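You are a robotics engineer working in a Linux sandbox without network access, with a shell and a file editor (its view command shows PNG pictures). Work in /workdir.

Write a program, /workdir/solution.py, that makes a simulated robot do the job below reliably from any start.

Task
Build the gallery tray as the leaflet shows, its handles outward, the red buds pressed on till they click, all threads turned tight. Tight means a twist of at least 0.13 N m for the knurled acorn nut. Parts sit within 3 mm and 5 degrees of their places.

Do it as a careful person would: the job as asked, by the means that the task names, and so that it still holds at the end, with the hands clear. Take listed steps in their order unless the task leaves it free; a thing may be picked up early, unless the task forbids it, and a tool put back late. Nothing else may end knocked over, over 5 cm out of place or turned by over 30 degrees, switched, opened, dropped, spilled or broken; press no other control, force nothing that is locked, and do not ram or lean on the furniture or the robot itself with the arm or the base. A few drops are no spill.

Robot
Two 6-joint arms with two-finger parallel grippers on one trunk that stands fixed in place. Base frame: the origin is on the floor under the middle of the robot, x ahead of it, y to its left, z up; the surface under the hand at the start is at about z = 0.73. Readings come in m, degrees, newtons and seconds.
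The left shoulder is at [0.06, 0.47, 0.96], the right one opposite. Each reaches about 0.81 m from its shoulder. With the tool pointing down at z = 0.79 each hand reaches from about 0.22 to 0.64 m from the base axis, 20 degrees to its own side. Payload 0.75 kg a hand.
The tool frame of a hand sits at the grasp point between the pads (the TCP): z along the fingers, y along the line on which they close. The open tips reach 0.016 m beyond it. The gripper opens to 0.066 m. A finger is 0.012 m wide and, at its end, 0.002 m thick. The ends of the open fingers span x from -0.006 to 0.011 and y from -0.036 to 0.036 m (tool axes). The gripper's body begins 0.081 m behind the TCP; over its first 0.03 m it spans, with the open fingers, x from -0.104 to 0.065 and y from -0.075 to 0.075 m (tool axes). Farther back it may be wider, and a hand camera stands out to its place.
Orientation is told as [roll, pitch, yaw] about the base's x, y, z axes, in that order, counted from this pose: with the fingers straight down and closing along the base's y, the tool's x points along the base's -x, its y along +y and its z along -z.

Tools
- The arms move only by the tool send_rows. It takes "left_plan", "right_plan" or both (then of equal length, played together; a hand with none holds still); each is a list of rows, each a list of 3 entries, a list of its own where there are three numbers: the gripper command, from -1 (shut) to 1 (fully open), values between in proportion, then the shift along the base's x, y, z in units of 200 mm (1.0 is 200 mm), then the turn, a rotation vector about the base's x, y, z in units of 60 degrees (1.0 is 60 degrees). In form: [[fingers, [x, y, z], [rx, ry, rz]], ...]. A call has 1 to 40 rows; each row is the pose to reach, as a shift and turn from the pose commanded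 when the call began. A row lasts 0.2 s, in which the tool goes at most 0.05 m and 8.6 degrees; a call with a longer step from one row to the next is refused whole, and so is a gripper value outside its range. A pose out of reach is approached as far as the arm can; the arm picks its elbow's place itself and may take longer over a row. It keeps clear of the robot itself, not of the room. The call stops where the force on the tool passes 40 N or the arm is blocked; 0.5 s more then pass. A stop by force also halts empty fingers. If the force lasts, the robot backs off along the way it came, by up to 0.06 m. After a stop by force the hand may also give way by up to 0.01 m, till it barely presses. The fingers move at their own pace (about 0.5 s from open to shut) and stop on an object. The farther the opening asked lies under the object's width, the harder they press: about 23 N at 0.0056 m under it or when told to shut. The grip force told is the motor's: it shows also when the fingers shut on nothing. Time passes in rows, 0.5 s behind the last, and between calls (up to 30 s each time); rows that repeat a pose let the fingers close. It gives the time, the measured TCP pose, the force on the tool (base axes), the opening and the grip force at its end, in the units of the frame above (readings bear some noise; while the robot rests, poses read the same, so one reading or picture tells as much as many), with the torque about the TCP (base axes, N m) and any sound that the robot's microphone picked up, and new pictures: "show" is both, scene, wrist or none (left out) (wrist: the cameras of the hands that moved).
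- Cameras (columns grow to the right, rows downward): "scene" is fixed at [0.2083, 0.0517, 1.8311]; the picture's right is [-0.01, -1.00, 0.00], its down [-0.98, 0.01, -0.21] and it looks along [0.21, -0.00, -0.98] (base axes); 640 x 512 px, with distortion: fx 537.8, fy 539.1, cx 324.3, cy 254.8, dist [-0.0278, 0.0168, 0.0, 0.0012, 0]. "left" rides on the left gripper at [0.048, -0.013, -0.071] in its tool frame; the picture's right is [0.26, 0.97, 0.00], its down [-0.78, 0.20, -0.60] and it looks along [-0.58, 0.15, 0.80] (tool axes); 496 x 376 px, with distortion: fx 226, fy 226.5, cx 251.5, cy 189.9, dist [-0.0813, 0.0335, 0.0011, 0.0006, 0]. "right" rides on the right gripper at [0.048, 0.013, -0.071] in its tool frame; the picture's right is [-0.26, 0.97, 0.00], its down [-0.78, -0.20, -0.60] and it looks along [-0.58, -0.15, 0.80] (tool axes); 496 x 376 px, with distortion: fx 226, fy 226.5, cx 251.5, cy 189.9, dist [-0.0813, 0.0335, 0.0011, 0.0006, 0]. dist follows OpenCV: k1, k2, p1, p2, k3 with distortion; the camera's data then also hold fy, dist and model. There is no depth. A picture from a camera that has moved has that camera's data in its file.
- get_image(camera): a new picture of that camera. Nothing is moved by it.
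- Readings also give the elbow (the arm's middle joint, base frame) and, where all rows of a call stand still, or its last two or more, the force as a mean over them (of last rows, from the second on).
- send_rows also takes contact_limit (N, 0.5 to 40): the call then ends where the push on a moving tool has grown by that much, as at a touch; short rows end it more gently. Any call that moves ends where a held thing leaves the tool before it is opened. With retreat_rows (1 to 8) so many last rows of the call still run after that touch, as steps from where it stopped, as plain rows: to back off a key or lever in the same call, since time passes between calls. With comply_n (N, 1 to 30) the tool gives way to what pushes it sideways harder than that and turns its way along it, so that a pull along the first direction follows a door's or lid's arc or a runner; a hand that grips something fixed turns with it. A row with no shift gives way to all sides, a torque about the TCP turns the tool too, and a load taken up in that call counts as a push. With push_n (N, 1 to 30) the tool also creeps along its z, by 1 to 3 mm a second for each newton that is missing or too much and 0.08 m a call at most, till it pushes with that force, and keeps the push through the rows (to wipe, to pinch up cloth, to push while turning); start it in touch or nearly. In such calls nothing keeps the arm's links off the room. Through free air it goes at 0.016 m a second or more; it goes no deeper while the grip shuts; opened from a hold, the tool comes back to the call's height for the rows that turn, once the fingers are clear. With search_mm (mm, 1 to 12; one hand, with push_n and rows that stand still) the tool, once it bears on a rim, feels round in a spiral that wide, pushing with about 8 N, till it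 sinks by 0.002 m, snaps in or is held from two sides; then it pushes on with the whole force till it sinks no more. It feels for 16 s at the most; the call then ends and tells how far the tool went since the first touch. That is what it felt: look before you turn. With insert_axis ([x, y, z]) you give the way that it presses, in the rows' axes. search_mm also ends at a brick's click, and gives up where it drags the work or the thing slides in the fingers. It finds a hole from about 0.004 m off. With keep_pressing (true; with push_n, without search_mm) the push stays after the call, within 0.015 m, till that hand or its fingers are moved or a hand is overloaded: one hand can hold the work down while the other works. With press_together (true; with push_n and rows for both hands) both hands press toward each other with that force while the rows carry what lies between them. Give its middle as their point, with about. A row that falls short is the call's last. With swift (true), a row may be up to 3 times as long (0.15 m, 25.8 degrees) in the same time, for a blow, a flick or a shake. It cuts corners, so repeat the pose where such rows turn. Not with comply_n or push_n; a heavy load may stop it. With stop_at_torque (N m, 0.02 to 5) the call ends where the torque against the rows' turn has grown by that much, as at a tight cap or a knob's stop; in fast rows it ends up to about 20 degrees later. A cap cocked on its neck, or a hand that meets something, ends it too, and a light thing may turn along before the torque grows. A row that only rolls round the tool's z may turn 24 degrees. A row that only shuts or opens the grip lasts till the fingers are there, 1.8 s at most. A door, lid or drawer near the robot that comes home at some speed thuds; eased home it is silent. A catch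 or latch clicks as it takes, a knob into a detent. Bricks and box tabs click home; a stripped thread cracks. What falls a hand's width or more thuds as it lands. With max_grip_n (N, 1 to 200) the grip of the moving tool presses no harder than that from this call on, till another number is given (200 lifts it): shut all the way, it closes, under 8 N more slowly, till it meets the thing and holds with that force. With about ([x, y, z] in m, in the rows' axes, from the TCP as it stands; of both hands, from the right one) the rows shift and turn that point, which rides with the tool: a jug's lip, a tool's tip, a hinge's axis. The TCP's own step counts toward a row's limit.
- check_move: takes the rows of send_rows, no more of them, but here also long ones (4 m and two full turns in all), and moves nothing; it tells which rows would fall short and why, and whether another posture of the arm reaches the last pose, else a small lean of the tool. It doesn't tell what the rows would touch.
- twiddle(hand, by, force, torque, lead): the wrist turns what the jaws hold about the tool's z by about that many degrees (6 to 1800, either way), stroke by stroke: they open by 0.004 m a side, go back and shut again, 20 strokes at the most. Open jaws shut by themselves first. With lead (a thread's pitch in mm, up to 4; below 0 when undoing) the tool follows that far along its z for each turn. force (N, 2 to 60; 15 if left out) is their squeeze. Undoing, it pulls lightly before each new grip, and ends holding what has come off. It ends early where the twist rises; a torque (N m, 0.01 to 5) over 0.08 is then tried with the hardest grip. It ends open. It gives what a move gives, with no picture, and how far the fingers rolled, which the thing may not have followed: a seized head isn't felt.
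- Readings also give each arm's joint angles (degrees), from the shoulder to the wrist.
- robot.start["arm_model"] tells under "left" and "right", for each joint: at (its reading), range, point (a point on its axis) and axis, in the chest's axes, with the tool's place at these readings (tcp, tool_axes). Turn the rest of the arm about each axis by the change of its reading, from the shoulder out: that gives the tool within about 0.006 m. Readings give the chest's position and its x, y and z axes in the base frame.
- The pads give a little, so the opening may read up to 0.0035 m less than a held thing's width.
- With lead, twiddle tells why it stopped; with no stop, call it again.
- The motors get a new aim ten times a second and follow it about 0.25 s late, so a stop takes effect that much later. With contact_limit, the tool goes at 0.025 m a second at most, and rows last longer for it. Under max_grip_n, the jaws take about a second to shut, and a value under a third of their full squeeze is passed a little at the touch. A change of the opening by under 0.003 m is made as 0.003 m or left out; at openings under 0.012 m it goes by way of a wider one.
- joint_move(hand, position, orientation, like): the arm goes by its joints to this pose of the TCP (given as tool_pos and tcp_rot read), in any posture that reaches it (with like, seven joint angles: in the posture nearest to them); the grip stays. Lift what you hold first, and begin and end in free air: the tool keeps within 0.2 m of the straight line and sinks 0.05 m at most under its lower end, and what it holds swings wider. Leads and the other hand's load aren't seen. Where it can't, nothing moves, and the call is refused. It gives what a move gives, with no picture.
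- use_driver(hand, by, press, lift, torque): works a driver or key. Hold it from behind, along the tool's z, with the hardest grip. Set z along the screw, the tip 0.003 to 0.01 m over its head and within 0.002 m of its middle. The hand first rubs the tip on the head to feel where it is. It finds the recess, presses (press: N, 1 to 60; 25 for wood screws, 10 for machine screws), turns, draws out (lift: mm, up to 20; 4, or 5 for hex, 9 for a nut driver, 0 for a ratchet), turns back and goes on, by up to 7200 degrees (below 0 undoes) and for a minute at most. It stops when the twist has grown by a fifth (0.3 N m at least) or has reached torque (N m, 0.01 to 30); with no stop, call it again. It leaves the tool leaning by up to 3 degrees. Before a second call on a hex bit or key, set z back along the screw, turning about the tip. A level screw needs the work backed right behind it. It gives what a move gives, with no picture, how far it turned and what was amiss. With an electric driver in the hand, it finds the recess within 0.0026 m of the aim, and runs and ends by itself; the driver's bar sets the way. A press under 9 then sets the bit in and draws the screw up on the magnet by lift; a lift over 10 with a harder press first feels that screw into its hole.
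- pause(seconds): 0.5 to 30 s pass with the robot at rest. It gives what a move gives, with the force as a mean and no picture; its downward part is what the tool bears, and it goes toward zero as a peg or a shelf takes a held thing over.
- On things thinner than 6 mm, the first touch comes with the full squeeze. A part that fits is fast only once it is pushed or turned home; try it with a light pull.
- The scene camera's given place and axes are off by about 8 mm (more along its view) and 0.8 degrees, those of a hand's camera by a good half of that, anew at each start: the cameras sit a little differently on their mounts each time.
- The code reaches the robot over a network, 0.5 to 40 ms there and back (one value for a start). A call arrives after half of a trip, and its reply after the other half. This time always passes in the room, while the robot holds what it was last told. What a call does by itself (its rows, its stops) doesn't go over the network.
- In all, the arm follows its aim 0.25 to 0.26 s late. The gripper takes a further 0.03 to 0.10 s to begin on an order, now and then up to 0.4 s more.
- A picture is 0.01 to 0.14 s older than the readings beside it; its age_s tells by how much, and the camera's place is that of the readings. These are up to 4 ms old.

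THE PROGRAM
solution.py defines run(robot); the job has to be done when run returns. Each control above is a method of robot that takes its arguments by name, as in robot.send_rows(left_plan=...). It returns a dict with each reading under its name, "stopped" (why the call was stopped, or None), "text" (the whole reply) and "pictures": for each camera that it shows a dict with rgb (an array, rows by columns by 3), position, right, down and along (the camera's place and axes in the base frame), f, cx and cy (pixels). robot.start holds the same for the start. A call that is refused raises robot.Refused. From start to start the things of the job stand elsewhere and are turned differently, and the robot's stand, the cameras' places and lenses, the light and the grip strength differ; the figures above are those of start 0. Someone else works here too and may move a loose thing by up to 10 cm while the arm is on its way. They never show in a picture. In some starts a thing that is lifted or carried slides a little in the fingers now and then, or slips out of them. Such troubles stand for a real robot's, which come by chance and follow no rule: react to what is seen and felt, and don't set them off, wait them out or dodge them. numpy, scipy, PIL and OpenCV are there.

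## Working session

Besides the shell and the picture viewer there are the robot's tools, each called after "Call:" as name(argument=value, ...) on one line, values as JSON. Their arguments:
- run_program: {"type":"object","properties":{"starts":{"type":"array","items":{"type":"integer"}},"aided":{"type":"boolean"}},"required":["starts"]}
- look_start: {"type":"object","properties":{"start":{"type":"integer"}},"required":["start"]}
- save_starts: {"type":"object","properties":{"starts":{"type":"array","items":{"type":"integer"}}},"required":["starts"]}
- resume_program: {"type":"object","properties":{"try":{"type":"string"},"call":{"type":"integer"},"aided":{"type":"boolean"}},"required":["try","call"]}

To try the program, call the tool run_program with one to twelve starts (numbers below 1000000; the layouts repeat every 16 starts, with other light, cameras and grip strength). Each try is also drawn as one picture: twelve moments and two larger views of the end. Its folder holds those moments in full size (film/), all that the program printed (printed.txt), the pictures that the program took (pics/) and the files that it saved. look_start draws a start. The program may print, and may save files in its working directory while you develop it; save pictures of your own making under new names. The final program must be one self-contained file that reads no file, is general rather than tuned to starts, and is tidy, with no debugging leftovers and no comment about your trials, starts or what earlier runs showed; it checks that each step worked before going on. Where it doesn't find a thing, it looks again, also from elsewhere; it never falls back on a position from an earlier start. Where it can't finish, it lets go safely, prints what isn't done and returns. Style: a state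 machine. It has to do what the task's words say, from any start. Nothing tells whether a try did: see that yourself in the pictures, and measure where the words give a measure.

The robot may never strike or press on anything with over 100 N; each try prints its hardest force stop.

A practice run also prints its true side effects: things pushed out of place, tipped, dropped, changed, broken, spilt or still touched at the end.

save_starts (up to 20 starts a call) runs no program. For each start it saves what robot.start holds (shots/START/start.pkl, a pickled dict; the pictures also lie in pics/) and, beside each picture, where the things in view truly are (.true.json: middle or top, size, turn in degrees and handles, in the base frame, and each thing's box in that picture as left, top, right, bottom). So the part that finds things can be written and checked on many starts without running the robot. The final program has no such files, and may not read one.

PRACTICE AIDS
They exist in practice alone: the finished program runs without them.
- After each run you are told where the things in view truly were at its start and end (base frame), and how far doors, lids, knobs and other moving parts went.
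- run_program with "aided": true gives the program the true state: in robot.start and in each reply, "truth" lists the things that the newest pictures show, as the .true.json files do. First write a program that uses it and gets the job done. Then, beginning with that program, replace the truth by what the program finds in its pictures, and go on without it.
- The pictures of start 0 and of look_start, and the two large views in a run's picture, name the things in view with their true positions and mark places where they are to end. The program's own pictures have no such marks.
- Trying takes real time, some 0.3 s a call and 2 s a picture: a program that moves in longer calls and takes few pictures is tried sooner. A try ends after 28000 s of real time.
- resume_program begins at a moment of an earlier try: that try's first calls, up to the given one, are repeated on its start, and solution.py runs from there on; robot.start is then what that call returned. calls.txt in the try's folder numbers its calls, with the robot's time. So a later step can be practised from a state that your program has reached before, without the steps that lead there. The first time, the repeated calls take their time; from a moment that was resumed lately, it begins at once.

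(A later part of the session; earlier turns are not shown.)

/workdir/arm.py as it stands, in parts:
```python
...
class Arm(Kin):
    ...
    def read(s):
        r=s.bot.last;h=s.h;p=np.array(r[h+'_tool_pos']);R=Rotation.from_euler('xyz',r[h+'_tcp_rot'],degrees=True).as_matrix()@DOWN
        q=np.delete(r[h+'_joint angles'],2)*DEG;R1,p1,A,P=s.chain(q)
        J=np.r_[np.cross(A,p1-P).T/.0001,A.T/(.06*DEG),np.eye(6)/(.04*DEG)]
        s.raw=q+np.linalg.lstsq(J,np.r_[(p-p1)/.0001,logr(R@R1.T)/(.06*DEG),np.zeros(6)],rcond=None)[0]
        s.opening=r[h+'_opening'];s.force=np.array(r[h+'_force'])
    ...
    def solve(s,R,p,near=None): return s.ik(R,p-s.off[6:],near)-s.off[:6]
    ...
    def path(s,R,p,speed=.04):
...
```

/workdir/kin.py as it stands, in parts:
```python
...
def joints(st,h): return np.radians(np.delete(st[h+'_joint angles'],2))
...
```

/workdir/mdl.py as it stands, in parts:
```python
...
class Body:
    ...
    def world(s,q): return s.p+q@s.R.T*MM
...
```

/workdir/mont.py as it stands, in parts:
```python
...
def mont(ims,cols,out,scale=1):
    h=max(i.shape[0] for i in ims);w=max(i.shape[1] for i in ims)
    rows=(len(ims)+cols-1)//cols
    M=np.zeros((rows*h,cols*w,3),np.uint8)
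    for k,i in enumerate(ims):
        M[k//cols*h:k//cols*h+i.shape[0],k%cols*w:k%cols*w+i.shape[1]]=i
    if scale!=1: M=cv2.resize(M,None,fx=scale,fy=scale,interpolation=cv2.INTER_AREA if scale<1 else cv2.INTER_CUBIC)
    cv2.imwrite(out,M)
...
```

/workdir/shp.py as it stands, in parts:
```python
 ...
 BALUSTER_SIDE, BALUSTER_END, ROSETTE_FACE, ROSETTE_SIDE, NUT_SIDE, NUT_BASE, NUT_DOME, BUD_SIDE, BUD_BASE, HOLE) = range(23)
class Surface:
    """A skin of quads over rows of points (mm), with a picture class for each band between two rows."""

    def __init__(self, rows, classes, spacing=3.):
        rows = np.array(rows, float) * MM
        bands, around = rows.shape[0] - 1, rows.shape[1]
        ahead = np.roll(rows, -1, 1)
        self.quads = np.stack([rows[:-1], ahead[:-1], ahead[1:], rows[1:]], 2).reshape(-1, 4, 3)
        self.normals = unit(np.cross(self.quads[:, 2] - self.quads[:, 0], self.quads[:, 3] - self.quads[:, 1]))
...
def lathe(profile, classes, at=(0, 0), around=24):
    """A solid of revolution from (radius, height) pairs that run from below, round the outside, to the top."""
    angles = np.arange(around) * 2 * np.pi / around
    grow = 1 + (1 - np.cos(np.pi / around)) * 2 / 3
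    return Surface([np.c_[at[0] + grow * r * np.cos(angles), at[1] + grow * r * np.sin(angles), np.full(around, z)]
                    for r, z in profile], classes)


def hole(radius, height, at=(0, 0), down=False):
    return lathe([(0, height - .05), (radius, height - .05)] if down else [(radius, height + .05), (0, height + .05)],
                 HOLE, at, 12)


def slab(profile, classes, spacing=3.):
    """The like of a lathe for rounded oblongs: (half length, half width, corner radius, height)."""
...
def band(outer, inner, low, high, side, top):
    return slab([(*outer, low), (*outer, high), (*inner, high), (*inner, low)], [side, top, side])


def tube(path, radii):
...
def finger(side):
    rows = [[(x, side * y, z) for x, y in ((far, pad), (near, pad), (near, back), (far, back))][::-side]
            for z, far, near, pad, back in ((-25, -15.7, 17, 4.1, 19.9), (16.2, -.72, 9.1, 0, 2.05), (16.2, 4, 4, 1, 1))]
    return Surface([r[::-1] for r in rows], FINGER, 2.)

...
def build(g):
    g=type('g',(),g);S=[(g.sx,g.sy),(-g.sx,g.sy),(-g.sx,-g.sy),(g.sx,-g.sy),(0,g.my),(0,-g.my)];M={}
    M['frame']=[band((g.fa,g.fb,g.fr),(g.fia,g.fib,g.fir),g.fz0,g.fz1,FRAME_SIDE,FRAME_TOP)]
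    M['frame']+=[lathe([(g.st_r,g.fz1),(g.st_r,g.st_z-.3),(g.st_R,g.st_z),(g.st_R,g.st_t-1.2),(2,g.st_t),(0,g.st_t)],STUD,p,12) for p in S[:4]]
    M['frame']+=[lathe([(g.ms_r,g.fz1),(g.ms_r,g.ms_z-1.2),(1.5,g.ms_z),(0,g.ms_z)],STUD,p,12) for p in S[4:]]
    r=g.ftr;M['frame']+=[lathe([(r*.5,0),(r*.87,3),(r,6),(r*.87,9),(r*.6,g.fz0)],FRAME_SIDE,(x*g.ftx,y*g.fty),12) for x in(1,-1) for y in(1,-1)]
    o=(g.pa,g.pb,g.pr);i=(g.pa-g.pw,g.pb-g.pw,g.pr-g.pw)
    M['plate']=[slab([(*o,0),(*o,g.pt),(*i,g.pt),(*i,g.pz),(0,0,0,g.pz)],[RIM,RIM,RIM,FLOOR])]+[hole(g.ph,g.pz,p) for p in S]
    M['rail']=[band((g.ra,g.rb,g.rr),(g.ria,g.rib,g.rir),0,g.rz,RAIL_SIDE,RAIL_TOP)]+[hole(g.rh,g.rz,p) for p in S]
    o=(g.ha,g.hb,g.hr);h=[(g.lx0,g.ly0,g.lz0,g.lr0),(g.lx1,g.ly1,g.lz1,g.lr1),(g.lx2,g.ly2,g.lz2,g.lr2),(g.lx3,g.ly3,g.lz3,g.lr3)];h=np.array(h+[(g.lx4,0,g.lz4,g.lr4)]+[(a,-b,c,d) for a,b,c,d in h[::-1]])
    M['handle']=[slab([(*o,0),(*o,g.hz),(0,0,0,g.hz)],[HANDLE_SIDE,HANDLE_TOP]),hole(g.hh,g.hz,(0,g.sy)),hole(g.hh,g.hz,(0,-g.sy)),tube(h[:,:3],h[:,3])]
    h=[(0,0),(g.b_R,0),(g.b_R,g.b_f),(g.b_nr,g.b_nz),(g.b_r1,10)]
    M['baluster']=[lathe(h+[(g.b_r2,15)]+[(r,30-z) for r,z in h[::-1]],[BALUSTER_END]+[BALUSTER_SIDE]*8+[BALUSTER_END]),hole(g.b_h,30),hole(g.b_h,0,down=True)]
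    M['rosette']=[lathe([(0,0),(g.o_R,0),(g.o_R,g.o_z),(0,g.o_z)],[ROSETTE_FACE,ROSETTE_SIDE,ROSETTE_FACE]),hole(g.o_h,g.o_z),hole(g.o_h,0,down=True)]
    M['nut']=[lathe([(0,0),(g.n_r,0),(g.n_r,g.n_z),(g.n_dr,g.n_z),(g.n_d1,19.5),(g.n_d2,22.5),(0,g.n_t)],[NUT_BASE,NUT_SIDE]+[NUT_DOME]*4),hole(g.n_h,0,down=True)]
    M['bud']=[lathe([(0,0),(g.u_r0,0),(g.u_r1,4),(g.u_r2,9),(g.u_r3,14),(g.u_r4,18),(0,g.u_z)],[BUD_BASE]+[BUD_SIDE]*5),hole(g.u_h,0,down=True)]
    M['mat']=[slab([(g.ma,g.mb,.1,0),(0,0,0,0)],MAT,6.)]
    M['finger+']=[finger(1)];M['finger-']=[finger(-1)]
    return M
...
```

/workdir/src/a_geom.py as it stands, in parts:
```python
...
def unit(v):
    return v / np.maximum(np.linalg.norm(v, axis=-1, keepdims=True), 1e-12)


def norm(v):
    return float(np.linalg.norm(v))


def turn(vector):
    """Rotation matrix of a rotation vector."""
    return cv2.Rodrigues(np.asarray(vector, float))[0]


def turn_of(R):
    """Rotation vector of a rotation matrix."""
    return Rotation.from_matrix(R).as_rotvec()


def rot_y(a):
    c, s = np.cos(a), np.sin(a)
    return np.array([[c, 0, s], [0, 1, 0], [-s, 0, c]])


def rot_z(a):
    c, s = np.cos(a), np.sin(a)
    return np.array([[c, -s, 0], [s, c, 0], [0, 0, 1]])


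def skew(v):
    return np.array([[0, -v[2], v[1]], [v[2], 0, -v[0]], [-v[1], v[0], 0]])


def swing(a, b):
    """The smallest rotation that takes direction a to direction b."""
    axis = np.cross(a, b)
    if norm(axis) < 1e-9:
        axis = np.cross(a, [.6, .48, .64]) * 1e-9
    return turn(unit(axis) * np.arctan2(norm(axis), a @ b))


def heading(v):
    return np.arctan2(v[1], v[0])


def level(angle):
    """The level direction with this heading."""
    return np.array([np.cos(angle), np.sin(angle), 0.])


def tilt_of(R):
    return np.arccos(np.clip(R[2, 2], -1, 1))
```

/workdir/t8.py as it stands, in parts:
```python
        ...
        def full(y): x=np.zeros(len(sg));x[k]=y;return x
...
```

```bash
cd /workdir; python - <<'E'
s=open('shp.py').read()
body=s[s.index('class Surface'):s.index('G=dict(')]
head='''

# ---------------------------------------------------------------- the parts' shapes

(OTHER, FINGER, MAT, FRAME_TOP, FRAME_SIDE, STUD, FLOOR, RIM, RAIL_TOP, RAIL_SIDE, HANDLE_TOP, HANDLE_SIDE, LOOP,
 BALUSTER_SIDE, BALUSTER_END, ROSETTE_FACE, ROSETTE_SIDE, NUT_SIDE, NUT_BASE, NUT_DOME, BUD_SIDE, BUD_BASE,
 HOLE) = range(23)


'''
tail='''
CORNER_STUDS = [(112, 45), (-112, 45), (-112, -45), (112, -45)]
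MIDDLE_STUDS = [(0, 72), (0, -72)]
STUDS = CORNER_STUDS + MIDDLE_STUDS
HALF_LOOP = [(2.2, 26.9, 6.6), (16.3, 25.7, 15.4), (26.9, 19.2, 23.1), (32.1, 11.3, 26.1)]
HALF_BALUSTER = [(0, 0), (8.58, 0), (8.58, 2.5), (5.67, 5.2), (7.64, 10)]
SHAPES = {
    'mat': [slab([(435.4, 160.3, .1, 0), (0, 0, 0, 0)], MAT, 6.)],
    'frame': [band((120.2, 80.2, 12.3), (103.8, 63.8, 5.8), 14.5, 22, FRAME_SIDE, FRAME_TOP)]
    + [lathe([(2.7, 22), (2.7, 66.2), (2.93, 66.5), (2.93, 76.8), (2, 78), (0, 78)], STUD, at, 12)
       for at in CORNER_STUDS]
    + [lathe([(2.6, 22), (2.6, 74.4), (1.5, 75.6), (0, 75.6)], STUD, at, 12) for at in MIDDLE_STUDS]
    + [lathe([(4.7, 0), (8.2, 3), (9.4, 6), (8.2, 9), (5.7, 14.5)], FRAME_SIDE, (x, y), 12)
       for x in (109, -109) for y in (69, -69)],
    'plate': [slab([(132.6, 92.5, 4.9, 0), (132.6, 92.5, 4.9, 14), (130.5, 90.4, 2.8, 14), (130.5, 90.4, 2.8, 2.5),
                    (0, 0, 0, 2.5)], [RIM, RIM, RIM, FLOOR])] + [hole(3.5, 2.5, at) for at in STUDS],
    'rail': [band((124.85, 79.1, 10.5), (104.4, 64.5, 5), 0, 8, RAIL_SIDE, RAIL_TOP)]
    + [hole(3.4, 8, at) for at in STUDS],
    'handle': [slab([(9.6, 55.1, 8, 0), (9.6, 55.1, 8, 8), (0, 0, 0, 8)], [HANDLE_SIDE, HANDLE_TOP]),
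               hole(3.5, 8, (0, 45)), hole(3.5, 8, (0, -45)),
               tube(HALF_LOOP + [(34.6, 0, 27.5)] + [(x, -y, z) for x, y, z in HALF_LOOP[::-1]],
                    [2.9, 3.4, 3.5, 3.9, 4.5, 3.9, 3.5, 3.4, 2.9])],
    'baluster': [lathe(HALF_BALUSTER + [(7.9, 15)] + [(r, 30 - z) for r, z in HALF_BALUSTER[::-1]],
                       [BALUSTER_END] + [BALUSTER_SIDE] * 8 + [BALUSTER_END]), hole(3.9, 30), hole(3.9, 0, down=True)],
    'rosette': [lathe([(0, 0), (11.8, 0), (11.8, 8), (0, 8)], [ROSETTE_FACE, ROSETTE_SIDE, ROSETTE_FACE]),
                hole(3.9, 8), hole(3.9, 0, down=True)],
    'nut': [lathe([(0, 0), (9.1, 0), (9.1, 14.2), (7, 14.2), (5.6, 19.5), (3.6, 22.5), (0, 24.1)],
                  [NUT_BASE, NUT_SIDE] + [NUT_DOME] * 4), hole(4, 0, down=True)],
    'bud': [lathe([(0, 0), (7.4, 0), (7.9, 4), (7.6, 9), (6.1, 14), (2.9, 18), (0, 20.2)], [BUD_BASE] + [BUD_SIDE] * 5),
            hole(3.6, 0, down=True)],
    'finger+': [finger(1)],
    'finger-': [finger(-1)],
}
CLASSES = {kind: sorted({int(c) for s in shape for c in s.classes} - {HOLE}) for kind, shape in SHAPES.items()}
CLOUDS = {kind: np.concatenate([s.points for s in shape]) for kind, shape in SHAPES.items()}
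COUNT = {'frame': 1, 'plate': 1, 'rail': 1, 'handle': 2, 'baluster': 6, 'nut': 4, 'rosette': 2, 'bud': 2}
RADIUS = {'baluster': 8.5 * MM, 'nut': 9.1 * MM, 'rosette': 12 * MM, 'bud': 7.9 * MM}
HEIGHT = {'baluster': 30 * MM, 'nut': 24 * MM, 'rosette': 8 * MM, 'bud': 20 * MM}
RESTING_TILTS = {'baluster': (90,), 'nut': (90, 122), 'rosette': (22, 43, 90), 'bud': (90, 110)}
TABLE_TOP = .73
MAT_TOP = .74
BOARD = np.array([438, 164]) * MM


def cast(models, eye, rays):
    """For each ray the distance, class and index of the nearest of the models (kind, R, p) that it meets."""
    distance, classes, which = np.full(len(rays), 9.), np.zeros(len(rays), int), np.full(len(rays), -1)
    for index, (kind, R, p) in enumerate(models):
        own_eye, own_rays = (eye - p) @ R, rays @ R
        for surface in SHAPES[kind]:
            ray, far, met = surface.cast(own_eye, own_rays)
            nearer = far < distance[ray]
            ray = ray[nearer]
            distance[ray], classes[ray], which[ray] = far[nearer], met[nearer], index
    return distance, classes, which
'''
open('src/b_models.py','w').write(head+body+tail)
E
cat > src/c_view.py <<'E'


# ---------------------------------------------------------------- pictures

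class Segmenter:
    """A small U-net that scores every second pixel of a hand camera's picture for each class."""

    WIDTHS = (24, 40, 56, 72)
    DOWN_BLOCKS = (1, 1, 1, 3)
    UP_BLOCKS = (1, 2, 2)

    def __init__(self):
        widths, sizes = self.WIDTHS, [(4, 3, self.WIDTHS[0])]
        for stage, width in enumerate(widths):
            sizes += [(2, widths[stage - 1], width)] * (stage > 0) + [(3, width, width)] * self.DOWN_BLOCKS[stage]
        for stage in (2, 1, 0):
            sizes += [(1, widths[stage + 1], widths[stage])]
            sizes += [(3, widths[stage], widths[stage])] * self.UP_BLOCKS[stage]
        sizes += [(1, widths[0], 32), (1, 32, HOLE + 1)]
        data, at, self.layers = zlib.decompress(base64.b85decode(''.join(WEIGHTS.split()))), 0, []
        for size, inputs, outputs in sizes:
            scale, bias = np.frombuffer(data, '<f4', 2 * outputs, at).reshape(2, -1)
            steps = np.frombuffer(data, 'i1', size * size * inputs * outputs, at + 8 * outputs)
            at += 8 * outputs + len(steps)
            self.layers.append((size, steps.reshape(-1, outputs) * scale, bias))

    def __call__(self, rgb):
        layers = iter(self.layers)

        def convolve(x, rectify=True):
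            size, weights, bias = next(layers)
            stride = 2 - size % 2
            margin = (size - stride) // 2
            x = np.pad(np.maximum(x, 0) if rectify else x, ((margin, margin), (margin, margin), (0, 0)))
            windows = np.lib.stride_tricks.sliding_window_view(x, (size, size), (0, 1))[::stride, ::stride]
            rows = windows.transpose(0, 1, 3, 4, 2).reshape(-1, len(weights))
            return (rows @ weights + bias).reshape(*windows.shape[:2], -1)

        height, width = rgb.shape[:2]
        x = convolve(np.pad(rgb, ((0, -height % 16), (0, -width % 16), (0, 0)), 'edge').astype('f4') / 64 - 1.7, False)
        skips = []
        for stage, blocks in enumerate(self.DOWN_BLOCKS):
            if stage:
                x = convolve(x)
            for _ in range(blocks):
                x = x + convolve(x)
            skips.append(x)
        for stage in (2, 1, 0):
            x = convolve(x).repeat(2, 0).repeat(2, 1) + skips[stage]
            for _ in range(self.UP_BLOCKS[stage]):
                x = x + convolve(x)
        return convolve(convolve(x))[:height // 2, :width // 2]


class Outline:
    """Points on the visible outline of a model, with the class inside each and the picture's normal outward."""

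    def __init__(self, points, normals, classes, beyond, weights):
        self.points, self.normals, self.classes, self.beyond, self.weights = points, normals, classes, beyond, weights


class View:
    """One picture of a hand camera as class maps of half its size. R and eye are the camera's believed pose."""

    def __init__(self, hand, picture, scores):
        self.hand, self.joints, self.opening = hand, hand.joints.copy(), hand.opening
        self.focal = np.array([picture['f'], picture.get('fy', picture['f'])])
        self.centre = np.array([picture['cx'], picture['cy']])
        self.lens = np.array(picture.get('dist', np.zeros(5)), float)
        self.size = np.array(picture['rgb'].shape[1::-1])
        scores = np.ascontiguousarray(scores.transpose(2, 0, 1))
        self.labels, top = scores.argmax(0), scores.max(0)
        second = np.where(scores == top, -99, scores).max(0)
        self.margins = (scores - np.where(scores == top, second, top)).reshape(-1, scores.shape[2])
        self.chances = np.exp(np.maximum(scores - top, -30))
        self.chances /= self.chances.sum(0)
        self.R, self.eye = np.eye(3), np.zeros(3)

    def project(self, points):
        seen = (points - self.eye) @ self.R
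        x, y = np.moveaxis(seen[..., :2] / np.maximum(seen[..., 2:], 1e-3), -1, 0)
        r2 = np.minimum(x * x + y * y, 4)
        k1, k2, p1, p2, _ = self.lens
        gain = 1 + r2 * (k1 + r2 * k2)
        return self.centre + self.focal * np.stack([x * gain + 2 * p1 * x * y + p2 * (r2 + 2 * x * x),
                                                    y * gain + 2 * p2 * x * y + p1 * (r2 + 2 * y * y)], -1)

    def rays(self, pixels):
        matrix = np.array([[self.focal[0], 0, self.centre[0]], [0, self.focal[1], self.centre[1]], [0, 0, 1]])
        flat = cv2.undistortPointsIter(np.asarray(pixels, float).reshape(-1, 1, 2), matrix, self.lens, None, None,
                                       (cv2.TERM_CRITERIA_COUNT, 10, 0)).reshape(-1, 2)
        return unit(np.c_[flat, np.ones(len(flat))]) @ self.R.T

    def shows(self, points, border=3):
        pixels, ahead = self.project(points), (points - self.eye) @ self.R[:, 2]
        inside = ((pixels > border) & (pixels < self.size - 1 - border)).all(-1)
        return inside & (ahead > np.maximum(.02, .5 * np.linalg.norm(points - self.eye, axis=-1)))

    def label_at(self, pixels):
        cells = np.clip((pixels + .5) / 2, 0, self.size // 2 - 1).astype(int)
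        return self.labels[cells[..., 1], cells[..., 0]]

    def outline(self, model, others, reach):
        """The part of a model's outline that is in the picture, within reach (m) and hidden by nothing."""
        kind, R, p = model
        edges = [s.outline((self.eye - p) @ R) for s in SHAPES[kind]]
        own = np.concatenate([s.points[e] for s, e in zip(SHAPES[kind], edges)])
        spans = np.concatenate([s.spans[e] for s, e in zip(SHAPES[kind], edges)])
        points = own @ R.T + p
        distance = np.linalg.norm(points - self.eye, axis=1)
        keep = self.shows(points) & (distance < reach)
        if kind.startswith('finger'):
            keep &= own[:, 2] > -12 * MM
        if keep.sum() < 6:
            return None
        own, points, distance = own[keep], points[keep], distance[keep]
        pixels = self.project(points)
        along = (self.project(points + spans[keep] @ R.T / 100) - pixels) * 100
        normals = unit(along[:, ::-1] * [1, -1])
        sides = np.stack([pixels - .5 * normals, pixels + .5 * normals], 1)
        far, classes, which = (a.reshape(-1, 2) for a in cast([model] + others, self.eye, self.rays(sides)))
        flip = (which[:, 1] == 0) & ((which[:, 0] != 0) | (classes[:, 0] == HOLE) | (far[:, 1] < far[:, 0] - 4 * MM))
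        normals[flip], classes[flip], which[flip] = -normals[flip], classes[flip, ::-1], which[flip, ::-1]
        keep = (which[:, 0] == 0) & (classes[:, 0] != classes[:, 1]) & (far.min(1) > distance - 4 * MM)
        if not kind.startswith('finger'):
            keep &= (self.label_at(pixels + 2 * normals) != FINGER) | (which[:, 1] == 0) | (classes[:, 1] == FINGER)
            keep &= self.label_at(pixels - 2 * normals) != FINGER
        weights = np.minimum(np.linalg.norm(along, axis=1) / 3, 1.5)
        if weights[keep].sum() < 5:
            return None
        return Outline(own[keep], normals[keep], classes[keep, 0], classes[keep, 1], weights[keep])

    def borders(self, pixels, outline, reach):
        """How far along each normal, within reach (pixels), the inner class ends; nan where it doesn't."""
        steps = np.arange(-np.ceil(reach.max()), np.ceil(reach.max()) + 1)
        probes = pixels[:, None] + steps[:, None] * outline.normals[:, None]
        cells = np.clip((probes - .5) / 2, 0, self.size // 2 - 1).astype('f4')
        cells[..., 1] += outline.classes[:, None] * len(self.labels)
        margin = cv2.remap(self.margins, cells, None, cv2.INTER_LINEAR)
        ends = (margin[:, :-1] > 0) & (margin[:, 1:] <= 0)
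        offsets = steps[:-1] + margin[:, :-1] / np.maximum(margin[:, :-1] - margin[:, 1:], 1e-6)
        offsets = np.where(ends & (abs(offsets) < reach[:, None]), offsets, np.inf)
        offsets = offsets[np.arange(len(pixels)), abs(offsets).argmin(1)]
        past = pixels + (np.nan_to_num(offsets, posinf=0) + 1.5)[:, None] * outline.normals
        covered = (self.label_at(past) == FINGER) & (outline.beyond != FINGER) & (outline.classes != FINGER)
        return np.where(np.isfinite(offsets) & ~covered, offsets, np.nan)


class Fit:
    """A model moved, within its doubt (6 x 6), till its outline lies on the borders of the picture's classes.

    share is how much of the outline then agrees, present how much of it shows the model's classes at all,
    strain how far the move goes against the doubt; information and pull describe the measurement.
    """

    def __init__(self, view, model, doubt, others, reach=.5):
        kind, self.R, self.p = model
        self.shift, self.size, self.share, self.present, self.strain = np.zeros(6), 0., 0., 0., 0.
        prior = np.diag([0.] * 6 + [1 / .2 ** 2] + [1 / .12 ** 2] * 2)
        prior[:6, :6] = np.linalg.inv(doubt)
        outline, moved = None, np.inf
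        for stage in range(8):
            if moved > 1:
                outline, moved = view.outline((kind, self.R, self.p), others, reach), 0
            if outline is None:
                self.size = 0.
                return
            points = outline.points @ self.R.T + self.p
            pixels = view.project(points)
            slope = ((view.project(points + 1e-5 * np.eye(3)[:, None]) - pixels) * outline.normals).sum(-1).T / 1e-5
            J = np.c_[slope, np.cross(points - self.p, slope), np.ones(len(points)), outline.normals]
            spread = np.sqrt(((J[:, :6] @ doubt) * J[:, :6]).sum(1))
            search = np.maximum(np.minimum(3 * spread + 2, 60) * .55 ** stage, 2.5)
            offsets = view.borders(pixels, outline, search)
            found, offsets, step = np.isfinite(offsets), np.nan_to_num(offsets), np.zeros(9)
            for _ in range(4):
                miss = offsets - J @ step
                weights = found * outline.weights / (.16 * search) ** 2 / (1 + (miss / (.3 * search)) ** 2) / 2
                H, b = J.T @ (J * weights[:, None]), J.T @ (weights * offsets)
                step = np.linalg.solve(H + prior, b - prior[:, :6] @ self.shift)
            b += H[:, :6] @ self.shift
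            self.shift += step[:6]
            self.p, self.R = model[2] + self.shift[:3], turn(self.shift[3:]) @ model[1]
            change = abs(J[:, :6] @ step[:6]).max()
            moved += change
            if search.max() <= 2.5 and change < .5:
                break
        self.size = outline.weights.sum()
        self.share = outline.weights @ (found & (abs(offsets - J @ step) < 1.3)) / self.size
        inner = view.label_at(pixels - 1.5 * outline.normals)
        self.present = outline.weights @ np.isin(inner, CLASSES[kind] + [HOLE]) / self.size
        self.strain = self.shift @ prior[:6, :6] @ self.shift
        blur = H[:6, 6:] @ np.linalg.inv((H + prior)[6:, 6:])
        H, b = H[:6, :6] - blur @ H[6:, :6], b[:6] - blur @ b[6:]
        floor = np.linalg.inv(np.eye(6) + H @ np.diag([(.08 * MM) ** 2] * 3 + [(.04 * DEG) ** 2] * 3))
        self.information, self.pull = floor @ H, floor @ b
E
cat > src/d_world.py <<'E'


# ---------------------------------------------------------------- what is where

def doubt(sideways, upward, tilt, yaw):
    """A pose's covariance in the base's axes from spreads in mm and degrees."""
    return np.diag(np.array([sideways * MM, sideways * MM, upward * MM, tilt * DEG, tilt * DEG, yaw * DEG]) ** 2)


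def carried(jacobian, lever):
    """The Jacobian of a pose that rides on another at this lever."""
    return np.r_[jacobian[:3] - skew(lever) @ jacobian[3:], jacobian[3:]]


class Thing:
    """A rigid thing whose pose is held relative to its parent: the base (None), a hand or the frame."""

    def __init__(self, world, kind, R, p, covariance, parent=None):
        self.world, self.kind, self.slots = world, kind, world.take_slots(6)
        self.lost, self.failures = False, 0
        self.put(R, p, covariance, parent)

    def put(self, R, p, covariance, parent=None):
        base_R, base_p = parent.pose() if parent else (np.eye(3), np.zeros(3))
        self.parent, self.own_R, self.own_p = parent, base_R.T @ R, (p - base_p) @ base_R
        self.world.covariance[self.slots] = self.world.covariance[:, self.slots] = 0
        self.loosen(covariance)

    def loosen(self, covariance):
        axes = np.kron(np.eye(2), self.parent.R if self.parent else np.eye(3))
        self.world.covariance[np.ix_(self.slots, self.slots)] += axes.T @ covariance @ axes

    def pose(self):
        if not self.parent:
            return self.own_R, self.own_p
        R, p = self.parent.pose()
        return R @ self.own_R, p + R @ self.own_p

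    @property
    def R(self):
        return self.pose()[0]

    @property
    def p(self):
        return self.pose()[1]

    @property
    def middle(self):
        R, p = self.pose()
        return p + R[:, 2] * HEIGHT.get(self.kind, 0) / 2

    def model(self):
        return (self.kind, *self.pose())

    def cloud(self):
        R, p = self.pose()
        return CLOUDS[self.kind] @ R.T + p

    def jacobian(self):
        if self.parent:
            R = self.parent.R
            J = carried(self.parent.jacobian(), R @ self.own_p)
        else:
            R, J = np.eye(3), np.zeros((6, len(self.world.covariance)))
        J[:, self.slots] += np.kron(np.eye(2), R)
        return J

    def correct(self, change):
        self.own_p, self.own_R = self.own_p + change[:3], turn(change[3:]) @ self.own_R


class World:
    """One Kalman filter over the arms' errors, the cameras' mounts and the poses of all things."""

    def __init__(self):
        self.covariance = np.zeros((300, 300))
        self.free_slots = list(range(300))
        self.hands, self.things, self.mat = [], [], None

    def take_slots(self, count):
        taken, self.free_slots = self.free_slots[:count], self.free_slots[count:]
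        return taken

    def add(self, kind, R, p, covariance):
        self.things.append(Thing(self, kind, R, p, covariance))
        return self.things[-1]

    def forget(self, thing):
        if thing.kind in RADIUS or thing.kind == 'handle':
            if thing in self.things:
                self.things.remove(thing)
                self.free_slots += thing.slots
        thing.lost = True

    def known(self, *kinds):
        return [t for t in self.things if (t.kind in kinds or not kinds) and not t.lost
                and not (t.parent and t.parent.lost)]

    def loose(self, *kinds):
        return [t for t in self.known(*kinds) if not t.parent]

    def floor_at(self, p, margin=0.):
        """The height of the mat or the table under p; the mat counts as wider by margin."""
        on_mat = (abs((p - self.mat.p) @ self.mat.R)[:2] < BOARD + margin).all()
        return MAT_TOP if on_mat else TABLE_TOP

    def measure(self, J, information, pull):
        cross = self.covariance @ J.T
        gain = cross @ np.linalg.inv(np.eye(len(J)) + information @ J @ cross)
        self.covariance -= gain @ information @ cross.T
        self.covariance = (self.covariance + self.covariance.T) / 2
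        change = gain @ pull
        for node in self.hands + [h.camera for h in self.hands] + self.things + [self.mat] * bool(self.mat):
            node.correct(change[node.slots])

    def enter(self, view):
        """Sets the view's hand as it stood when the picture was taken."""
        view.hand.stand_at(view.joints, view.opening)
        view.R, view.eye = view.hand.camera.pose()

    def models(self, view, without=None):
        things = [t for t in self.known() + view.hand.fingers if t is not without]
        return [t.model() for t in things if t.kind not in RADIUS or view.shows(t.middle, -60)]

    def relative(self, view, thing):
        """The Jacobian and the covariance of a thing's pose as the camera sees it."""
        J = thing.jacobian() - carried(view.hand.camera.jacobian(), thing.p - view.eye)
        return J, J @ self.covariance @ J.T + doubt(.03, .03, .02, .02)

    def track(self, view, thing):
        """Measures a known thing in the view; follows it if it was nudged and forgets it if it is gone."""
        view.R, view.eye = view.hand.camera.pose()
        small, fixed = thing.kind in RADIUS, thing is self.mat or thing in view.hand.fingers
        J, spread = self.relative(view, thing)
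        others, reach = self.models(view, thing), .33 if small else .5
        fit = Fit(view, thing.model(), spread, others, reach)
        if not fit.size:
            return fit
        root = thing.parent if thing.kind in ('plate', 'rail') and isinstance(thing.parent, Thing) else thing
        if (fit.share < .6 or fit.strain > 22) and not fixed and not isinstance(root.parent, Thing):
            nudge = doubt(4, 3, 12, 20) if small else doubt(4, 4, 5, 3) if root.parent else doubt(6, .5, .4, 3)
            second = Fit(view, thing.model(), spread + nudge, others, reach)
            if second.share > max(.6, fit.share + (.12 if fit.strain < 22 else -.05)) and second.size > 8:
                root.loosen(nudge)
                fit = second
            fit.present = max(fit.present, second.present if second.share > .45 else 0)
        if fit.share > .5 and fit.strain < 40:
            self.measure(J, fit.information, fit.pull)
        elif not fixed and not thing.parent and (fit.present < .25 and fit.size > 10 if small else
                                                 fit.share < .25 and fit.present < .4 and fit.size > 70):
            self.forget(thing)
        return fit

    def observe(self, view):
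        """Takes in all that a view shows; returns the fit of each thing in it."""
        self.enter(view)
        order = ['finger+', 'finger-', 'mat', 'plate', 'rail', 'frame', 'handle']
        things = sorted(view.hand.fingers + [self.mat] + self.known(),
                        key=lambda t: (t.parent is view.hand and t.kind in COUNT, (order + [t.kind]).index(t.kind)))
        fits = {t: self.track(view, t) for t in things if t.kind not in RADIUS or view.shows(t.middle, -10)}
        self.enter(view)
        for thing in self.loose(*RADIUS):
            if thing in fits and fits[thing].size and fits[thing].share < .85 and norm(thing.p - view.eye) < .26:
                self.reconsider(view, thing)
        for kind in RADIUS:
            self.spot(view, kind)
        return {t: fit for t, fit in fits.items() if fit.size}

    def resting_poses(self, kind, eye, ray):
        """The poses, with their doubts, in which a small part whose middle lies on this ray may rest."""
        def at_height(z):
            return eye + ray * (z - eye[2]) / ray[2]

        floors = {self.floor_at(at_height(MAT_TOP + 8 * MM), margin) for margin in (-10 * MM, 10 * MM)}
        spread = doubt(3, 1.5 * len(floors), 5 * len(floors), 12)
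        for plate in self.known('plate'):
            height = plate.p[2] + 2.5 * MM
            if (abs((at_height(height + 8 * MM) - plate.p) @ plate.R)[:2] < [.13, .09]).all() and height < .78:
                floors = {height}
        axes = [UP] + [np.sin(tilt * DEG) * level(angle * DEG) + np.cos(tilt * DEG) * UP
                       for tilt in RESTING_TILTS[kind]
                       for angle in range(0, 180 if tilt == 90 and kind in ('baluster', 'rosette') else 360, 30)]
        for axis in axes:
            R = swing(UP, axis)
            rise = -((CLOUDS[kind] - UP * HEIGHT[kind] / 2) @ R[2]).min()
            for floor in floors:
                yield R, at_height(floor + rise) - axis * HEIGHT[kind] / 2, spread

    def guess(self, view, kind, pixel, others, rival=None):
        """The best pose of a small part near this pixel, with its doubt; None if none fits or beats the rival."""
        ray = view.rays(pixel)[0]
        distance = (MAT_TOP + 8 * MM - view.eye[2]) / min(ray[2], -1e-3)
        if not .05 < distance < .36:
            return None
        half = int(view.focal[0] / 2 * .017 / distance / (ray @ view.R[:, 2]) ** 1.5) + 2
        slide = half // 2
        cells = np.round((pixel - .5) / 2).astype(int) + np.stack(np.meshgrid(*[np.arange(-half - slide,
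                                                                                         half + slide + 1)] * 2), -1)
        held = np.clip(cells, 0, view.size // 2 - 1)
        rays = view.rays(cells * 2 + .5).reshape(*cells.shape[:2], 3)
        chances = view.chances[:, held[..., 1], held[..., 0]]
        small = [m for m in others if m[0] in RADIUS]
        hidden = (cells != held).any(-1) | (cast(small, view.eye, rays.reshape(-1, 3))[2] >= 0).reshape(cells.shape[:2])
        classes, own = CLASSES[kind] + [HOLE], chances[CLASSES[kind]].sum(0)
        gains = np.stack([np.where(hidden, -.3, np.log((chances[c] + .15 * own + .7 * chances[FINGER] + .03)
                                                       / (1.03 - own - .5 * chances[HOLE]))) for c in classes], -1)

        def painted(R, p, window):
            met = cast([(kind, R, p)], view.eye, window.reshape(-1, 3))[1].reshape(window.shape[:2])
            return (met[..., None] == classes).astype('f4')

        ranked = []
        for R, p, spread in self.resting_poses(kind, view.eye, ray):
            scores = cv2.matchTemplate(gains.astype('f4'), painted(R, p, rays[slide:-slide, slide:-slide]),
                                       cv2.TM_CCORR)
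            row, column = np.unravel_index(scores.argmax(), scores.shape)
            before, after = rays[half + slide, half + slide], rays[half + row, half + column]
            drop = p[2] + R[2, 2] * HEIGHT[kind] / 2 - view.eye[2]
            ranked.append((scores.max(), R, p + drop * (after / after[2] - before / before[2]), spread))
        ranked.sort(key=lambda entry: -entry[0])
        best, result = (painted(*rival, rays) * gains).sum() * 1.04 if rival else 0, None
        for _, R, p, spread in ranked[:3]:
            fit = Fit(view, (kind, R, p), spread, others)
            score = (painted(fit.R, fit.p, rays) * gains).sum() - fit.strain * 2
            if fit.share > .6 and fit.size > 9 and score > max(best, 0):
                best, result = score, (fit.R, fit.p, spread)
        return result

    def reconsider(self, view, thing):
        better = self.guess(view, thing.kind, view.project(thing.middle), self.models(view, thing), thing.pose())
        if better:
            thing.put(*better)
            self.track(view, thing)

    def spot(self, view, kind):
        """Adds the small parts of this kind that the view shows and no known thing explains."""
        mask = np.isin(view.labels, CLASSES[kind])
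        mask |= (view.labels == HOLE) & (cv2.dilate(mask.astype('u1'), np.ones((7, 7))) > 0)
        for _ in range(8):
            rows, columns = np.nonzero(mask)
            if len(rows) < 20:
                return
            explaining = [t.model() for t in self.known('handle', *RADIUS)]
            mask[rows, columns] = cast(explaining, view.eye, view.rays(np.c_[columns, rows] * 2 + .5))[2] < 0
            depth = cv2.GaussianBlur(cv2.distanceTransform(np.pad(mask, 1).astype('u1'), cv2.DIST_L2, 3), (0, 0), 1.5)
            if depth.max() < 1.6:
                return
            row, column = np.array(np.unravel_index(depth.argmax(), depth.shape)) - 1
            found = self.guess(view, kind, np.array([column, row]) * 2 + .5, self.models(view))
            if found and len(self.free_slots) > 30:
                middle = found[1] + found[0][:, 2] * HEIGHT[kind] / 2
                for old in self.loose(*RADIUS):
                    if norm(old.middle - middle) < 12 * MM:
                        self.forget(old)
                self.track(view, self.add(kind, *found))
            rows, columns = np.ogrid[:mask.shape[0], :mask.shape[1]]
            mask &= np.hypot(rows - row, columns - column) > 1.5 * depth.max() + 1

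    def plan_view(self, views, layers, step):
        """For each (class, height) a map from above, over all views: 1 where it shows, -1 where it doesn't."""
        x, y = np.meshgrid(np.arange(.05, .9, step), np.arange(-.75, .85, step), indexing='ij')
        maps = []
        for wanted, height in layers:
            points, total, weight = np.stack([x, y, np.full(x.shape, height)], -1), 0, .15
            for view in views:
                self.enter(view)
                cells = ((view.project(points) - .5) / 2).astype('f4')
                against = view.chances[OTHER] + (wanted != MAT) * view.chances[MAT]
                near = view.shows(points) * np.minimum(.3 / np.linalg.norm(points - view.eye, axis=-1), 1) ** 4
                pro, contra = (cv2.remap(m, cells, None, cv2.INTER_LINEAR) for m in (view.chances[wanted], against))
                total, weight = total + near * (pro - contra), weight + near * (pro + contra)
            maps.append(total / weight)
        return np.dstack(maps).astype('f4'), np.array([x[0, 0], y[0, 0]])

    def match(self, kind, views, layers, floor, step, yaws):
        """The level pose at which a large part fits the views best, and the share of it that they confirm."""
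        evidence, corner = self.plan_view(views, [(c, floor + z) for c, z in layers], step)
        for thing in self.known(kind):
            for x, y in (thing.cloud()[:, :2] - corner) / step:
                cv2.circle(evidence, (int(y), int(x)), 2, (0,) * 4, -1)
        half = int(np.linalg.norm(CLOUDS[kind][:, :2], axis=1).max() / step) + 1
        x, y = np.mgrid[-half:half + 1, -half:half + 1] * step
        rays = unit(np.c_[x.ravel(), y.ravel(), np.full(x.size, -3.)])
        met = cast([(kind, np.eye(3), np.zeros(3))], 3 * UP, rays)[1].reshape(x.shape)
        stencil = (met[..., None] == [c for c, _ in layers]).astype('f4')
        evidence, best = np.pad(evidence, ((half, half), (half, half), (0, 0))), (-1,)
        for yaw in yaws:
            turned = cv2.warpAffine(stencil, cv2.getRotationMatrix2D((half, half), yaw, 1), x.shape)
            scores = cv2.matchTemplate(evidence, turned.reshape(stencil.shape), cv2.TM_CCORR) / stencil.sum()
            if scores.max() > best[0]:
                best = scores.max(), rot_z(yaw * DEG), np.r_[
                    corner + step * np.array(np.unravel_index(scores.argmax(), scores.shape)), floor]
        return best

    def calibrate(self, views):
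        """Finds the mat in the first views and, from it and the fingers, the errors of arms and cameras."""
        score, R, p = self.match('mat', views, [(MAT, 0)], MAT_TOP, 8 * MM, range(0, 180, 3))
        if score < .25:
            return False
        self.mat = Thing(self, 'mat', R, p, doubt(20, .1, .03, 2))
        start = self.covariance.copy()
        for _ in range(3):
            self.covariance = start.copy()
            for view in views:
                self.enter(view)
                for thing in view.hand.fingers + [self.mat]:
                    self.track(view, thing)
        return True

    def locate(self, kind, views):
        """Looks in the views for a large part that isn't known; returns whether it found one."""
        layers = {'frame': [(FRAME_TOP, 22 * MM)], 'plate': [(FLOOR, 2.5 * MM)], 'rail': [(RAIL_TOP, 12 * MM)],
                  'handle': [(HANDLE_TOP, 8 * MM), (LOOP, 23 * MM)]}[kind]
        yaws = range(0, 360, 8) if kind == 'handle' else range(0, 180, 4)
        score, R, p = self.match(kind, views, layers, MAT_TOP, 3 * MM, yaws)
        if score < .2:
            return False
        spread = doubt(4, 4, 4 if kind == 'handle' else 2.5, 3)
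        thing = next((t for t in self.things if t.kind == kind and t.lost), None) or self.add(kind, R, p, spread)
        for _ in range(2):
            thing.put(R, p, spread)
            fits = []
            for view in sorted(views, key=lambda v: norm(v.eye - p)):
                self.enter(view)
                thing.lost = False
                fits.append(self.track(view, thing))
                if thing not in self.things:
                    return False
            R, p = thing.pose()
        thing.lost = False
        if sum(f.size * f.share for f in fits) < max(.5 * sum(f.size for f in fits), 40):
            self.forget(thing)
        return not thing.lost
E
cat v/tr1.txt
```

```text
896 [574, 298, 359, 60, 114]
372 0.05 [1.5084 0.3813]
734 0.1 [0.9992 0.5673]
1091 0.15 [0.8734 0.6267]
1426 0.2 [0.7934 0.6816]
```

```bash
cd /workdir; cat v/tr1.txt; ls src
```

```text
896 [574, 298, 359, 60, 114]
372 0.05 [1.5084 0.3813]
734 0.1 [0.9992 0.5673]
1091 0.15 [0.8734 0.6267]
1426 0.2 [0.7934 0.6816]
1754 0.25 [0.759 0.699]
2103 0.3 [0.7261 0.7141]
2459 0.35 [0.6988 0.7285]
2761 0.4 [0.68   0.7363]
3043 0.45 [0.6395 0.7528]
3363 0.5 [0.6151 0.7649]
3697 0.55 [0.575  0.7797]
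4039 0.6 [0.5604 0.7859]
4414 0.65 [0.5416 0.7929]
a_geom.py
b_models.py
c_view.py
d_world.py
```

```bash
cd /workdir; cat > src/e_arm.py <<'E'


# ---------------------------------------------------------------- the arms

LINKS = np.array([[0, 0, 0], [.0595, 0, .3], [0, 0, .2], [0, 0, .1], [0, 0, .1048], [0, 0, .095]])
LOWEST = np.array([-170, -95, 32, -120, 12, -168]) * DEG
HIGHEST = np.array([170, 67, 165, 120, 120, 168]) * DEG
DOWN = np.diag([-1., 1., -1.])
WIDE_OPEN = .066


class Setback(Exception):
    """A step didn't work out; the state machine goes on from what it then sees."""


class Hand:
    """An arm with its gripper and camera. Poses are true ones: the joints' readings plus the learnt errors."""

    def __init__(self, robot, world, side):
        self.robot, self.world, self.side, self.sign = robot, world, side, -1 if side == 'left' else 1
        self.shoulder = np.array([.06, -self.sign * .47, .96])
        self.slots, self.errors = world.take_slots(15), np.zeros(15)
        self.lost, self.held, self.grip, self.fingers = False, None, 1., []
        self.read(robot.start)
        self.aim, self.sag, self.last_look = self.chain(self.joints)[:2], np.zeros(6), self.joints
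        self.wander = np.array([.6 * MM] * 3 + [.2 * DEG] * 3) ** 2
        world.hands.append(self)
        world.covariance[self.slots, self.slots] = np.r_[(np.array([1, .5, .6, 2.8, 1.8, 2.6]) * DEG) ** 2,
                                                         (np.array([5, 2.5, 2]) * MM) ** 2, self.wander]
        picture, (R, p) = robot.start['pictures'][side], self.pose()
        left, _, right = np.linalg.svd(np.c_[picture['right'], picture['down'], picture['along']])
        self.camera = Thing(world, 'camera', left @ right, np.array(picture['position']), doubt(4, 4, .4, .4), self)
        self.fingers = [Thing(world, 'finger' + end, R, p, np.zeros((6, 6)), self) for end in '+-']
        self.read(robot.start)

    def chain(self, joints):
        """The tool's axes and place by the readings alone, and each joint's axis and place."""
        R, p, axes, places = np.eye(3), self.shoulder, [], []
        for angle, axis, link in zip(joints, 'zyyzyz', LINKS):
            axes.append(R[:, 2] * self.sign if axis == 'z' else R[:, 1])
            places.append(p)
            R = R @ (rot_z(self.sign * angle) if axis == 'z' else rot_y(angle))
            p = p + R @ link
        return R, p, np.array(axes), np.array(places)

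    def inverse(self, R, p):
        wrist = p - (LINKS[4, 2] + LINKS[5, 2]) * R[:, 2] - self.shoulder
        far, upper, fore = norm(wrist), norm(LINKS[1]), LINKS[2, 2] + LINKS[3, 2]
        lean = np.arctan2(np.hypot(wrist[0], wrist[1]), wrist[2])
        first = lean - np.arccos(min((upper ** 2 + far ** 2 - fore ** 2) / (2 * upper * far), 1))
        second = lean + np.arccos(min((fore ** 2 + far ** 2 - upper ** 2) / (2 * fore * far), 1))
        first -= np.arctan2(LINKS[1, 0], LINKS[1, 2])
        W = (rot_z(heading(wrist)) @ rot_y(second)).T @ R
        return np.array([self.sign * heading(wrist), first, second - first, self.sign * heading(W[:, 2]),
                         tilt_of(W), self.sign * np.arctan2(W[2, 1], -W[2, 0])])

    def solve(self, R, p, near=None):
        """The readings at which the tool truly has this pose."""
        joints = self.inverse(turn(-self.errors[12:]) @ R, p - self.errors[6:9] - self.errors[9:12]) - self.errors[:6]
        middle = 0 if near is None else near[5]
        joints[5] = (joints[5] - middle + np.pi) % (2 * np.pi) - np.pi + middle
        return joints

    def ease(self, R, p):
        """How far (rad) the joints stay from their limits at this pose; below 0 it is out of reach."""
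        joints = self.solve(R, p)
        return min((joints - LOWEST).min(), (HIGHEST - joints).min())

    def pose(self):
        R, p = self.chain(self.joints + self.errors[:6])[:2]
        return turn(self.errors[12:]) @ R, p + self.errors[6:9] + self.errors[9:12]

    @property
    def R(self):
        return self.pose()[0]

    @property
    def p(self):
        return self.pose()[1]

    def jacobian(self):
        _, p, axes, places = self.chain(self.joints + self.errors[:6])
        J = np.zeros((6, len(self.world.covariance)))
        J[:, self.slots] = np.c_[np.r_[np.cross(axes, p - places).T, axes.T], np.eye(6)[:, :3], np.eye(6)]
        return J

    def correct(self, change):
        self.errors += change

    def forget_posture(self, kept):
        """Lets the part of the error that goes with posture and load fade."""
        slots, covariance = self.slots[9:], self.world.covariance
        self.errors[9:] *= kept
        covariance[slots] *= kept
        covariance[:, slots] *= kept
        covariance[slots, slots] += (1 - kept ** 2) * self.wander

    def stand_at(self, joints, opening):
        moved = norm((joints - self.last_look) * [1, 1, 1, .6, .6, .25])
        self.forget_posture(np.exp(-(moved / .45) ** 2 - moved / 2))
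        self.last_look = joints
        self.set_readings(joints, opening)

    def set_readings(self, joints, opening):
        self.joints, self.opening = joints, opening
        for finger_, end in zip(self.fingers, (1, -1)):
            finger_.own_p = np.array([0, end * opening / 2, 0])

    def read(self, reply):
        """Takes the readings; the tool's place, which is told more finely, sharpens the joints' angles."""
        self.reply, name = reply, self.side + '_'
        R = Rotation.from_euler('xyz', reply[name + 'tcp_rot'], degrees=True).as_matrix() @ DOWN
        joints = np.delete(reply[name + 'joint angles'], 2) * DEG
        rough_R, rough_p, axes, places = self.chain(joints)
        J = np.r_[np.cross(axes, rough_p - places).T / (.1 * MM), axes.T / (.06 * DEG), np.eye(6) / (.04 * DEG)]
        miss = np.r_[(reply[name + 'tool_pos'] - rough_p) / (.1 * MM), turn_of(R @ rough_R.T) / (.06 * DEG), [0] * 6]
        self.set_readings(joints + np.linalg.lstsq(J, miss, rcond=None)[0], reply[name + 'opening'])
        self.force = np.array(reply[name + 'force'])
        self.twist = -(reply[name + 'wrist_torque'] @ R[:, 2])

    def send(self, rows, aim, **options):
        try:
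            reply = self.robot.send_rows(**{self.side + '_plan': rows}, **options)
        except self.robot.Refused as refusal:
            raise Setback(f'a move was refused: {refusal}')
        self.read(reply)
        self.aim = aim
        if reply['stopped']:
            self.aim, self.sag = self.chain(self.joints)[:2], np.zeros(6)
            if 'stop_at_torque' not in options or 'left the tool' in reply['stopped']:
                raise Setback(reply['stopped'])
        return reply

    def follow(self, path):
        """Plays a path of joint readings, each joint led by the play that its friction leaves it."""
        out = np.hypot(*(self.chain(path[-1])[1] - self.shoulder)[:2])
        play = np.array([.31, max(1.85 * out - .26, .25), .36, .25, .05, .35]) * DEG
        lead = self.inverse(*self.aim) + self.sag - self.joints
        lead = np.clip(((lead + np.pi) % (2 * np.pi) - np.pi) / play, -1, 1)
        aims, last = [], len(path) - 1
        for index in range(last):
            ahead = path[min(index + 3, last)] - path[max(min(index, last - 3), 0)]
            lead = np.where(abs(ahead) > np.array([.04, .04, .05, .08, .06, .1]) * DEG, np.sign(ahead), lead / 2)
            aims.append(path[index + 1] - self.sag + lead * play)
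        poses, told = [self.chain(joints)[:2] for joints in aims], ''
        while poses:
            (R0, p0), rows = self.aim, []
            while poses and len(rows) < 40 and (not rows or norm(rows[-1][2]) < 2.7):
                R, p = poses.pop(0)
                rows.append([self.grip, ((p - p0) / .2).tolist(), (turn_of(R @ R0.T) / (60 * DEG)).tolist()])
            told += self.send(rows, (R, p))['text']
        if not self.touching:
            lag = self.joints - aims[-1]
            gain = 1 if abs(path[-1] - path[0]).max() > 2 * DEG else .6
            self.sag = np.where(abs(lead) == 1, self.sag + gain * (lag + lead * play - self.sag),
                                np.clip(self.sag, lag - 1.2 * play, lag + 1.2 * play))
        return told

    def leg(self, start, R, p, pace, straight=True):
        """The joint readings, row by row, from start to a pose; pace is in m a row."""
        goal = self.solve(R, p, start if straight and norm(turn_of(self.chain(start)[0] @ R.T)) < .3 else None)
        if min((goal - LOWEST).min(), (HIGHEST - goal).min()) < -9 * DEG:
            raise Setback('a pose is out of reach')
        first, last = self.chain(start)[1], self.chain(goal)[1]

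        def between(part):
            joints = start + (goal - start) * part
            turned, curved = self.chain(joints)[:2]
            direct = first + (last - first) * part
            place = direct if straight else np.r_[curved[:2], direct[2]]
            found = self.inverse(turned, place)
            found[5] += 2 * np.pi * np.round((joints[5] - found[5]) / (2 * np.pi))
            return found if found[4] > 6 * DEG and abs(found - joints).max() < .5 else joints

        probes = [self.chain(between(part))[:2] for part in np.linspace(0, 1, 9)]
        length = 8 * max(norm(b[1] - a[1]) for a, b in zip(probes, probes[1:]))
        angle = 8 * max(norm(turn_of(b[0] @ a[0].T)) for a, b in zip(probes, probes[1:]))
        rows = max(length / pace, angle / (min(pace / .03, 1) ** .5 * 7 * DEG))
        if rows < 1 and length < 6 * MM:
            return [between(.7), goal]
        count = int(np.ceil(rows)) + 2
        speeds = np.minimum(np.minimum(np.arange(1, count + 1) / 1.6, np.arange(count, 0, -1) ** 1.5 / 4), 1)
        return [between(part) for part in np.cumsum(speeds) / speeds.sum()]

    def go(self, *legs, touching=False):
        """Runs through legs (R, p, pace[, straight]); returns what the robot told."""
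        path, self.touching = [self.joints], touching
        for leg in legs:
            path += self.leg(path[-1], *leg)
        return self.follow(np.array(path))

    def settle(self, R, p, tolerance, tries=3):
        for _ in range(tries):
            if norm((p - self.p) * [1, 1, .5]) < tolerance and norm(turn_of(R @ self.R.T)) < tolerance / .06:
                return
            self.go((R, p, .02))

    def set_grip(self, width):
        """Opens to this width, or shuts with None, in the rows that follow."""
        self.grip = -1. if width is None else float(np.clip(2 * width / WIDE_OPEN - 1, -1, 1))

    def work_fingers(self, width):
        self.set_grip(width)
        self.send([[self.grip, [0, 0, 0], [0, 0, 0]]], self.aim)

    def roll(self, angle, step=23.8 * DEG, **options):
        """Turns the tool about its own axis: clockwise, seen from behind, for an angle above 0."""
        R, p = self.aim
        angles = np.linspace(0, angle, int(np.ceil(abs(angle) / step)) + 1)[1:]
        rows = [[self.grip, [0, 0, 0], (R[:, 2] * a / (60 * DEG)).tolist()] for a in angles]
        return self.send(rows, (R @ rot_z(angle), p), **options)
E
cat > build.py <<'E'
import glob,pickle,numpy as np,zlib,base64,sys,os
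def blob(f):
    out=b''
    for w in pickle.load(open(f,'rb')):
        sc=np.maximum(abs(w[:-1]).max(0),1e-8)/63;out+=np.r_[sc,w[-1]].astype('<f4').tobytes()+np.round(w[:-1]/sc).astype('i1').tobytes()
    s=base64.b85encode(zlib.compress(out,9)).decode();return '\n'.join(s[i:i+118] for i in range(0,len(s),118))
wf=open('v/current').read().strip()
src=''.join(open(f).read() for f in sorted(glob.glob('src/[a-z]_*.py')))
src+='\n\n# The segmenter\'s weights: per layer float32 scales and biases, then int8 steps; deflated, in base 85.\nWEIGHTS = r"""\n'+blob(wf)+'\n"""\n'
open(sys.argv[1] if len(sys.argv)>1 else 'core.py','w').write(src);print(len(src),wf)
E
cat > o1.py <<'E'
"""offline replay of logged pictures through the world filter"""
import sys,pickle,time,numpy as np,cv2,types,mont
from core import *
np.set_printoptions(linewidth=200,suppress=True,precision=2)
PAL=np.array([[0,0,0],[60,60,60],[0,90,0],[255,220,150],[160,120,60],[255,0,255],[120,40,40],[255,140,0],[255,255,0],[150,150,0],[180,220,255],[70,100,160],[0,200,200],[0,0,255],[255,255,255],[255,170,200],[150,70,120],[0,255,0],[0,140,90],[200,255,120],[255,0,0],[130,0,60],[90,0,160]],'u1')
seg=Segmenter()
if __name__=='__main__':
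    import glob;rng=np.random.default_rng(int(sys.argv[1]));F=sorted(glob.glob(sys.argv[2] if len(sys.argv)>2 else 'ds/*.npy'));ims=[]
    for f in rng.choice(F,4):
        a=np.load(f);t=time.time();s=seg(a[...,:3]);print(f,time.time()-t);L=cv2.resize(s,None,fx=2,fy=2).argmax(2);lab=np.r_[PAL,np.full((233,3),128,'u1')][a[...,3]];ims+=[a[...,2::-1],PAL[L][...,::-1],lab[...,::-1]]
    mont.mont(ims,3,'v/m.png')
E
sleep 200; tail -n 4 v/tr1.txt; echo v/w1.pkl > v/current; python build.py; python o1.py 3
```

```text
5155 0.75 [0.5014 0.809 ]
5538 0.8 [0.4754 0.8199]
5949 0.85 [0.4662 0.8239]
6340 0.9 [0.4498 0.8296]
356769 v/w1.pkl
ds/005_start28_48.npy 0.1789696216583252
ds/004_start17_14.npy 0.19487929344177246
ds/004_start18_4.npy 0.1310577392578125
ds/004_start19_36.npy 0.13986945152282715
```

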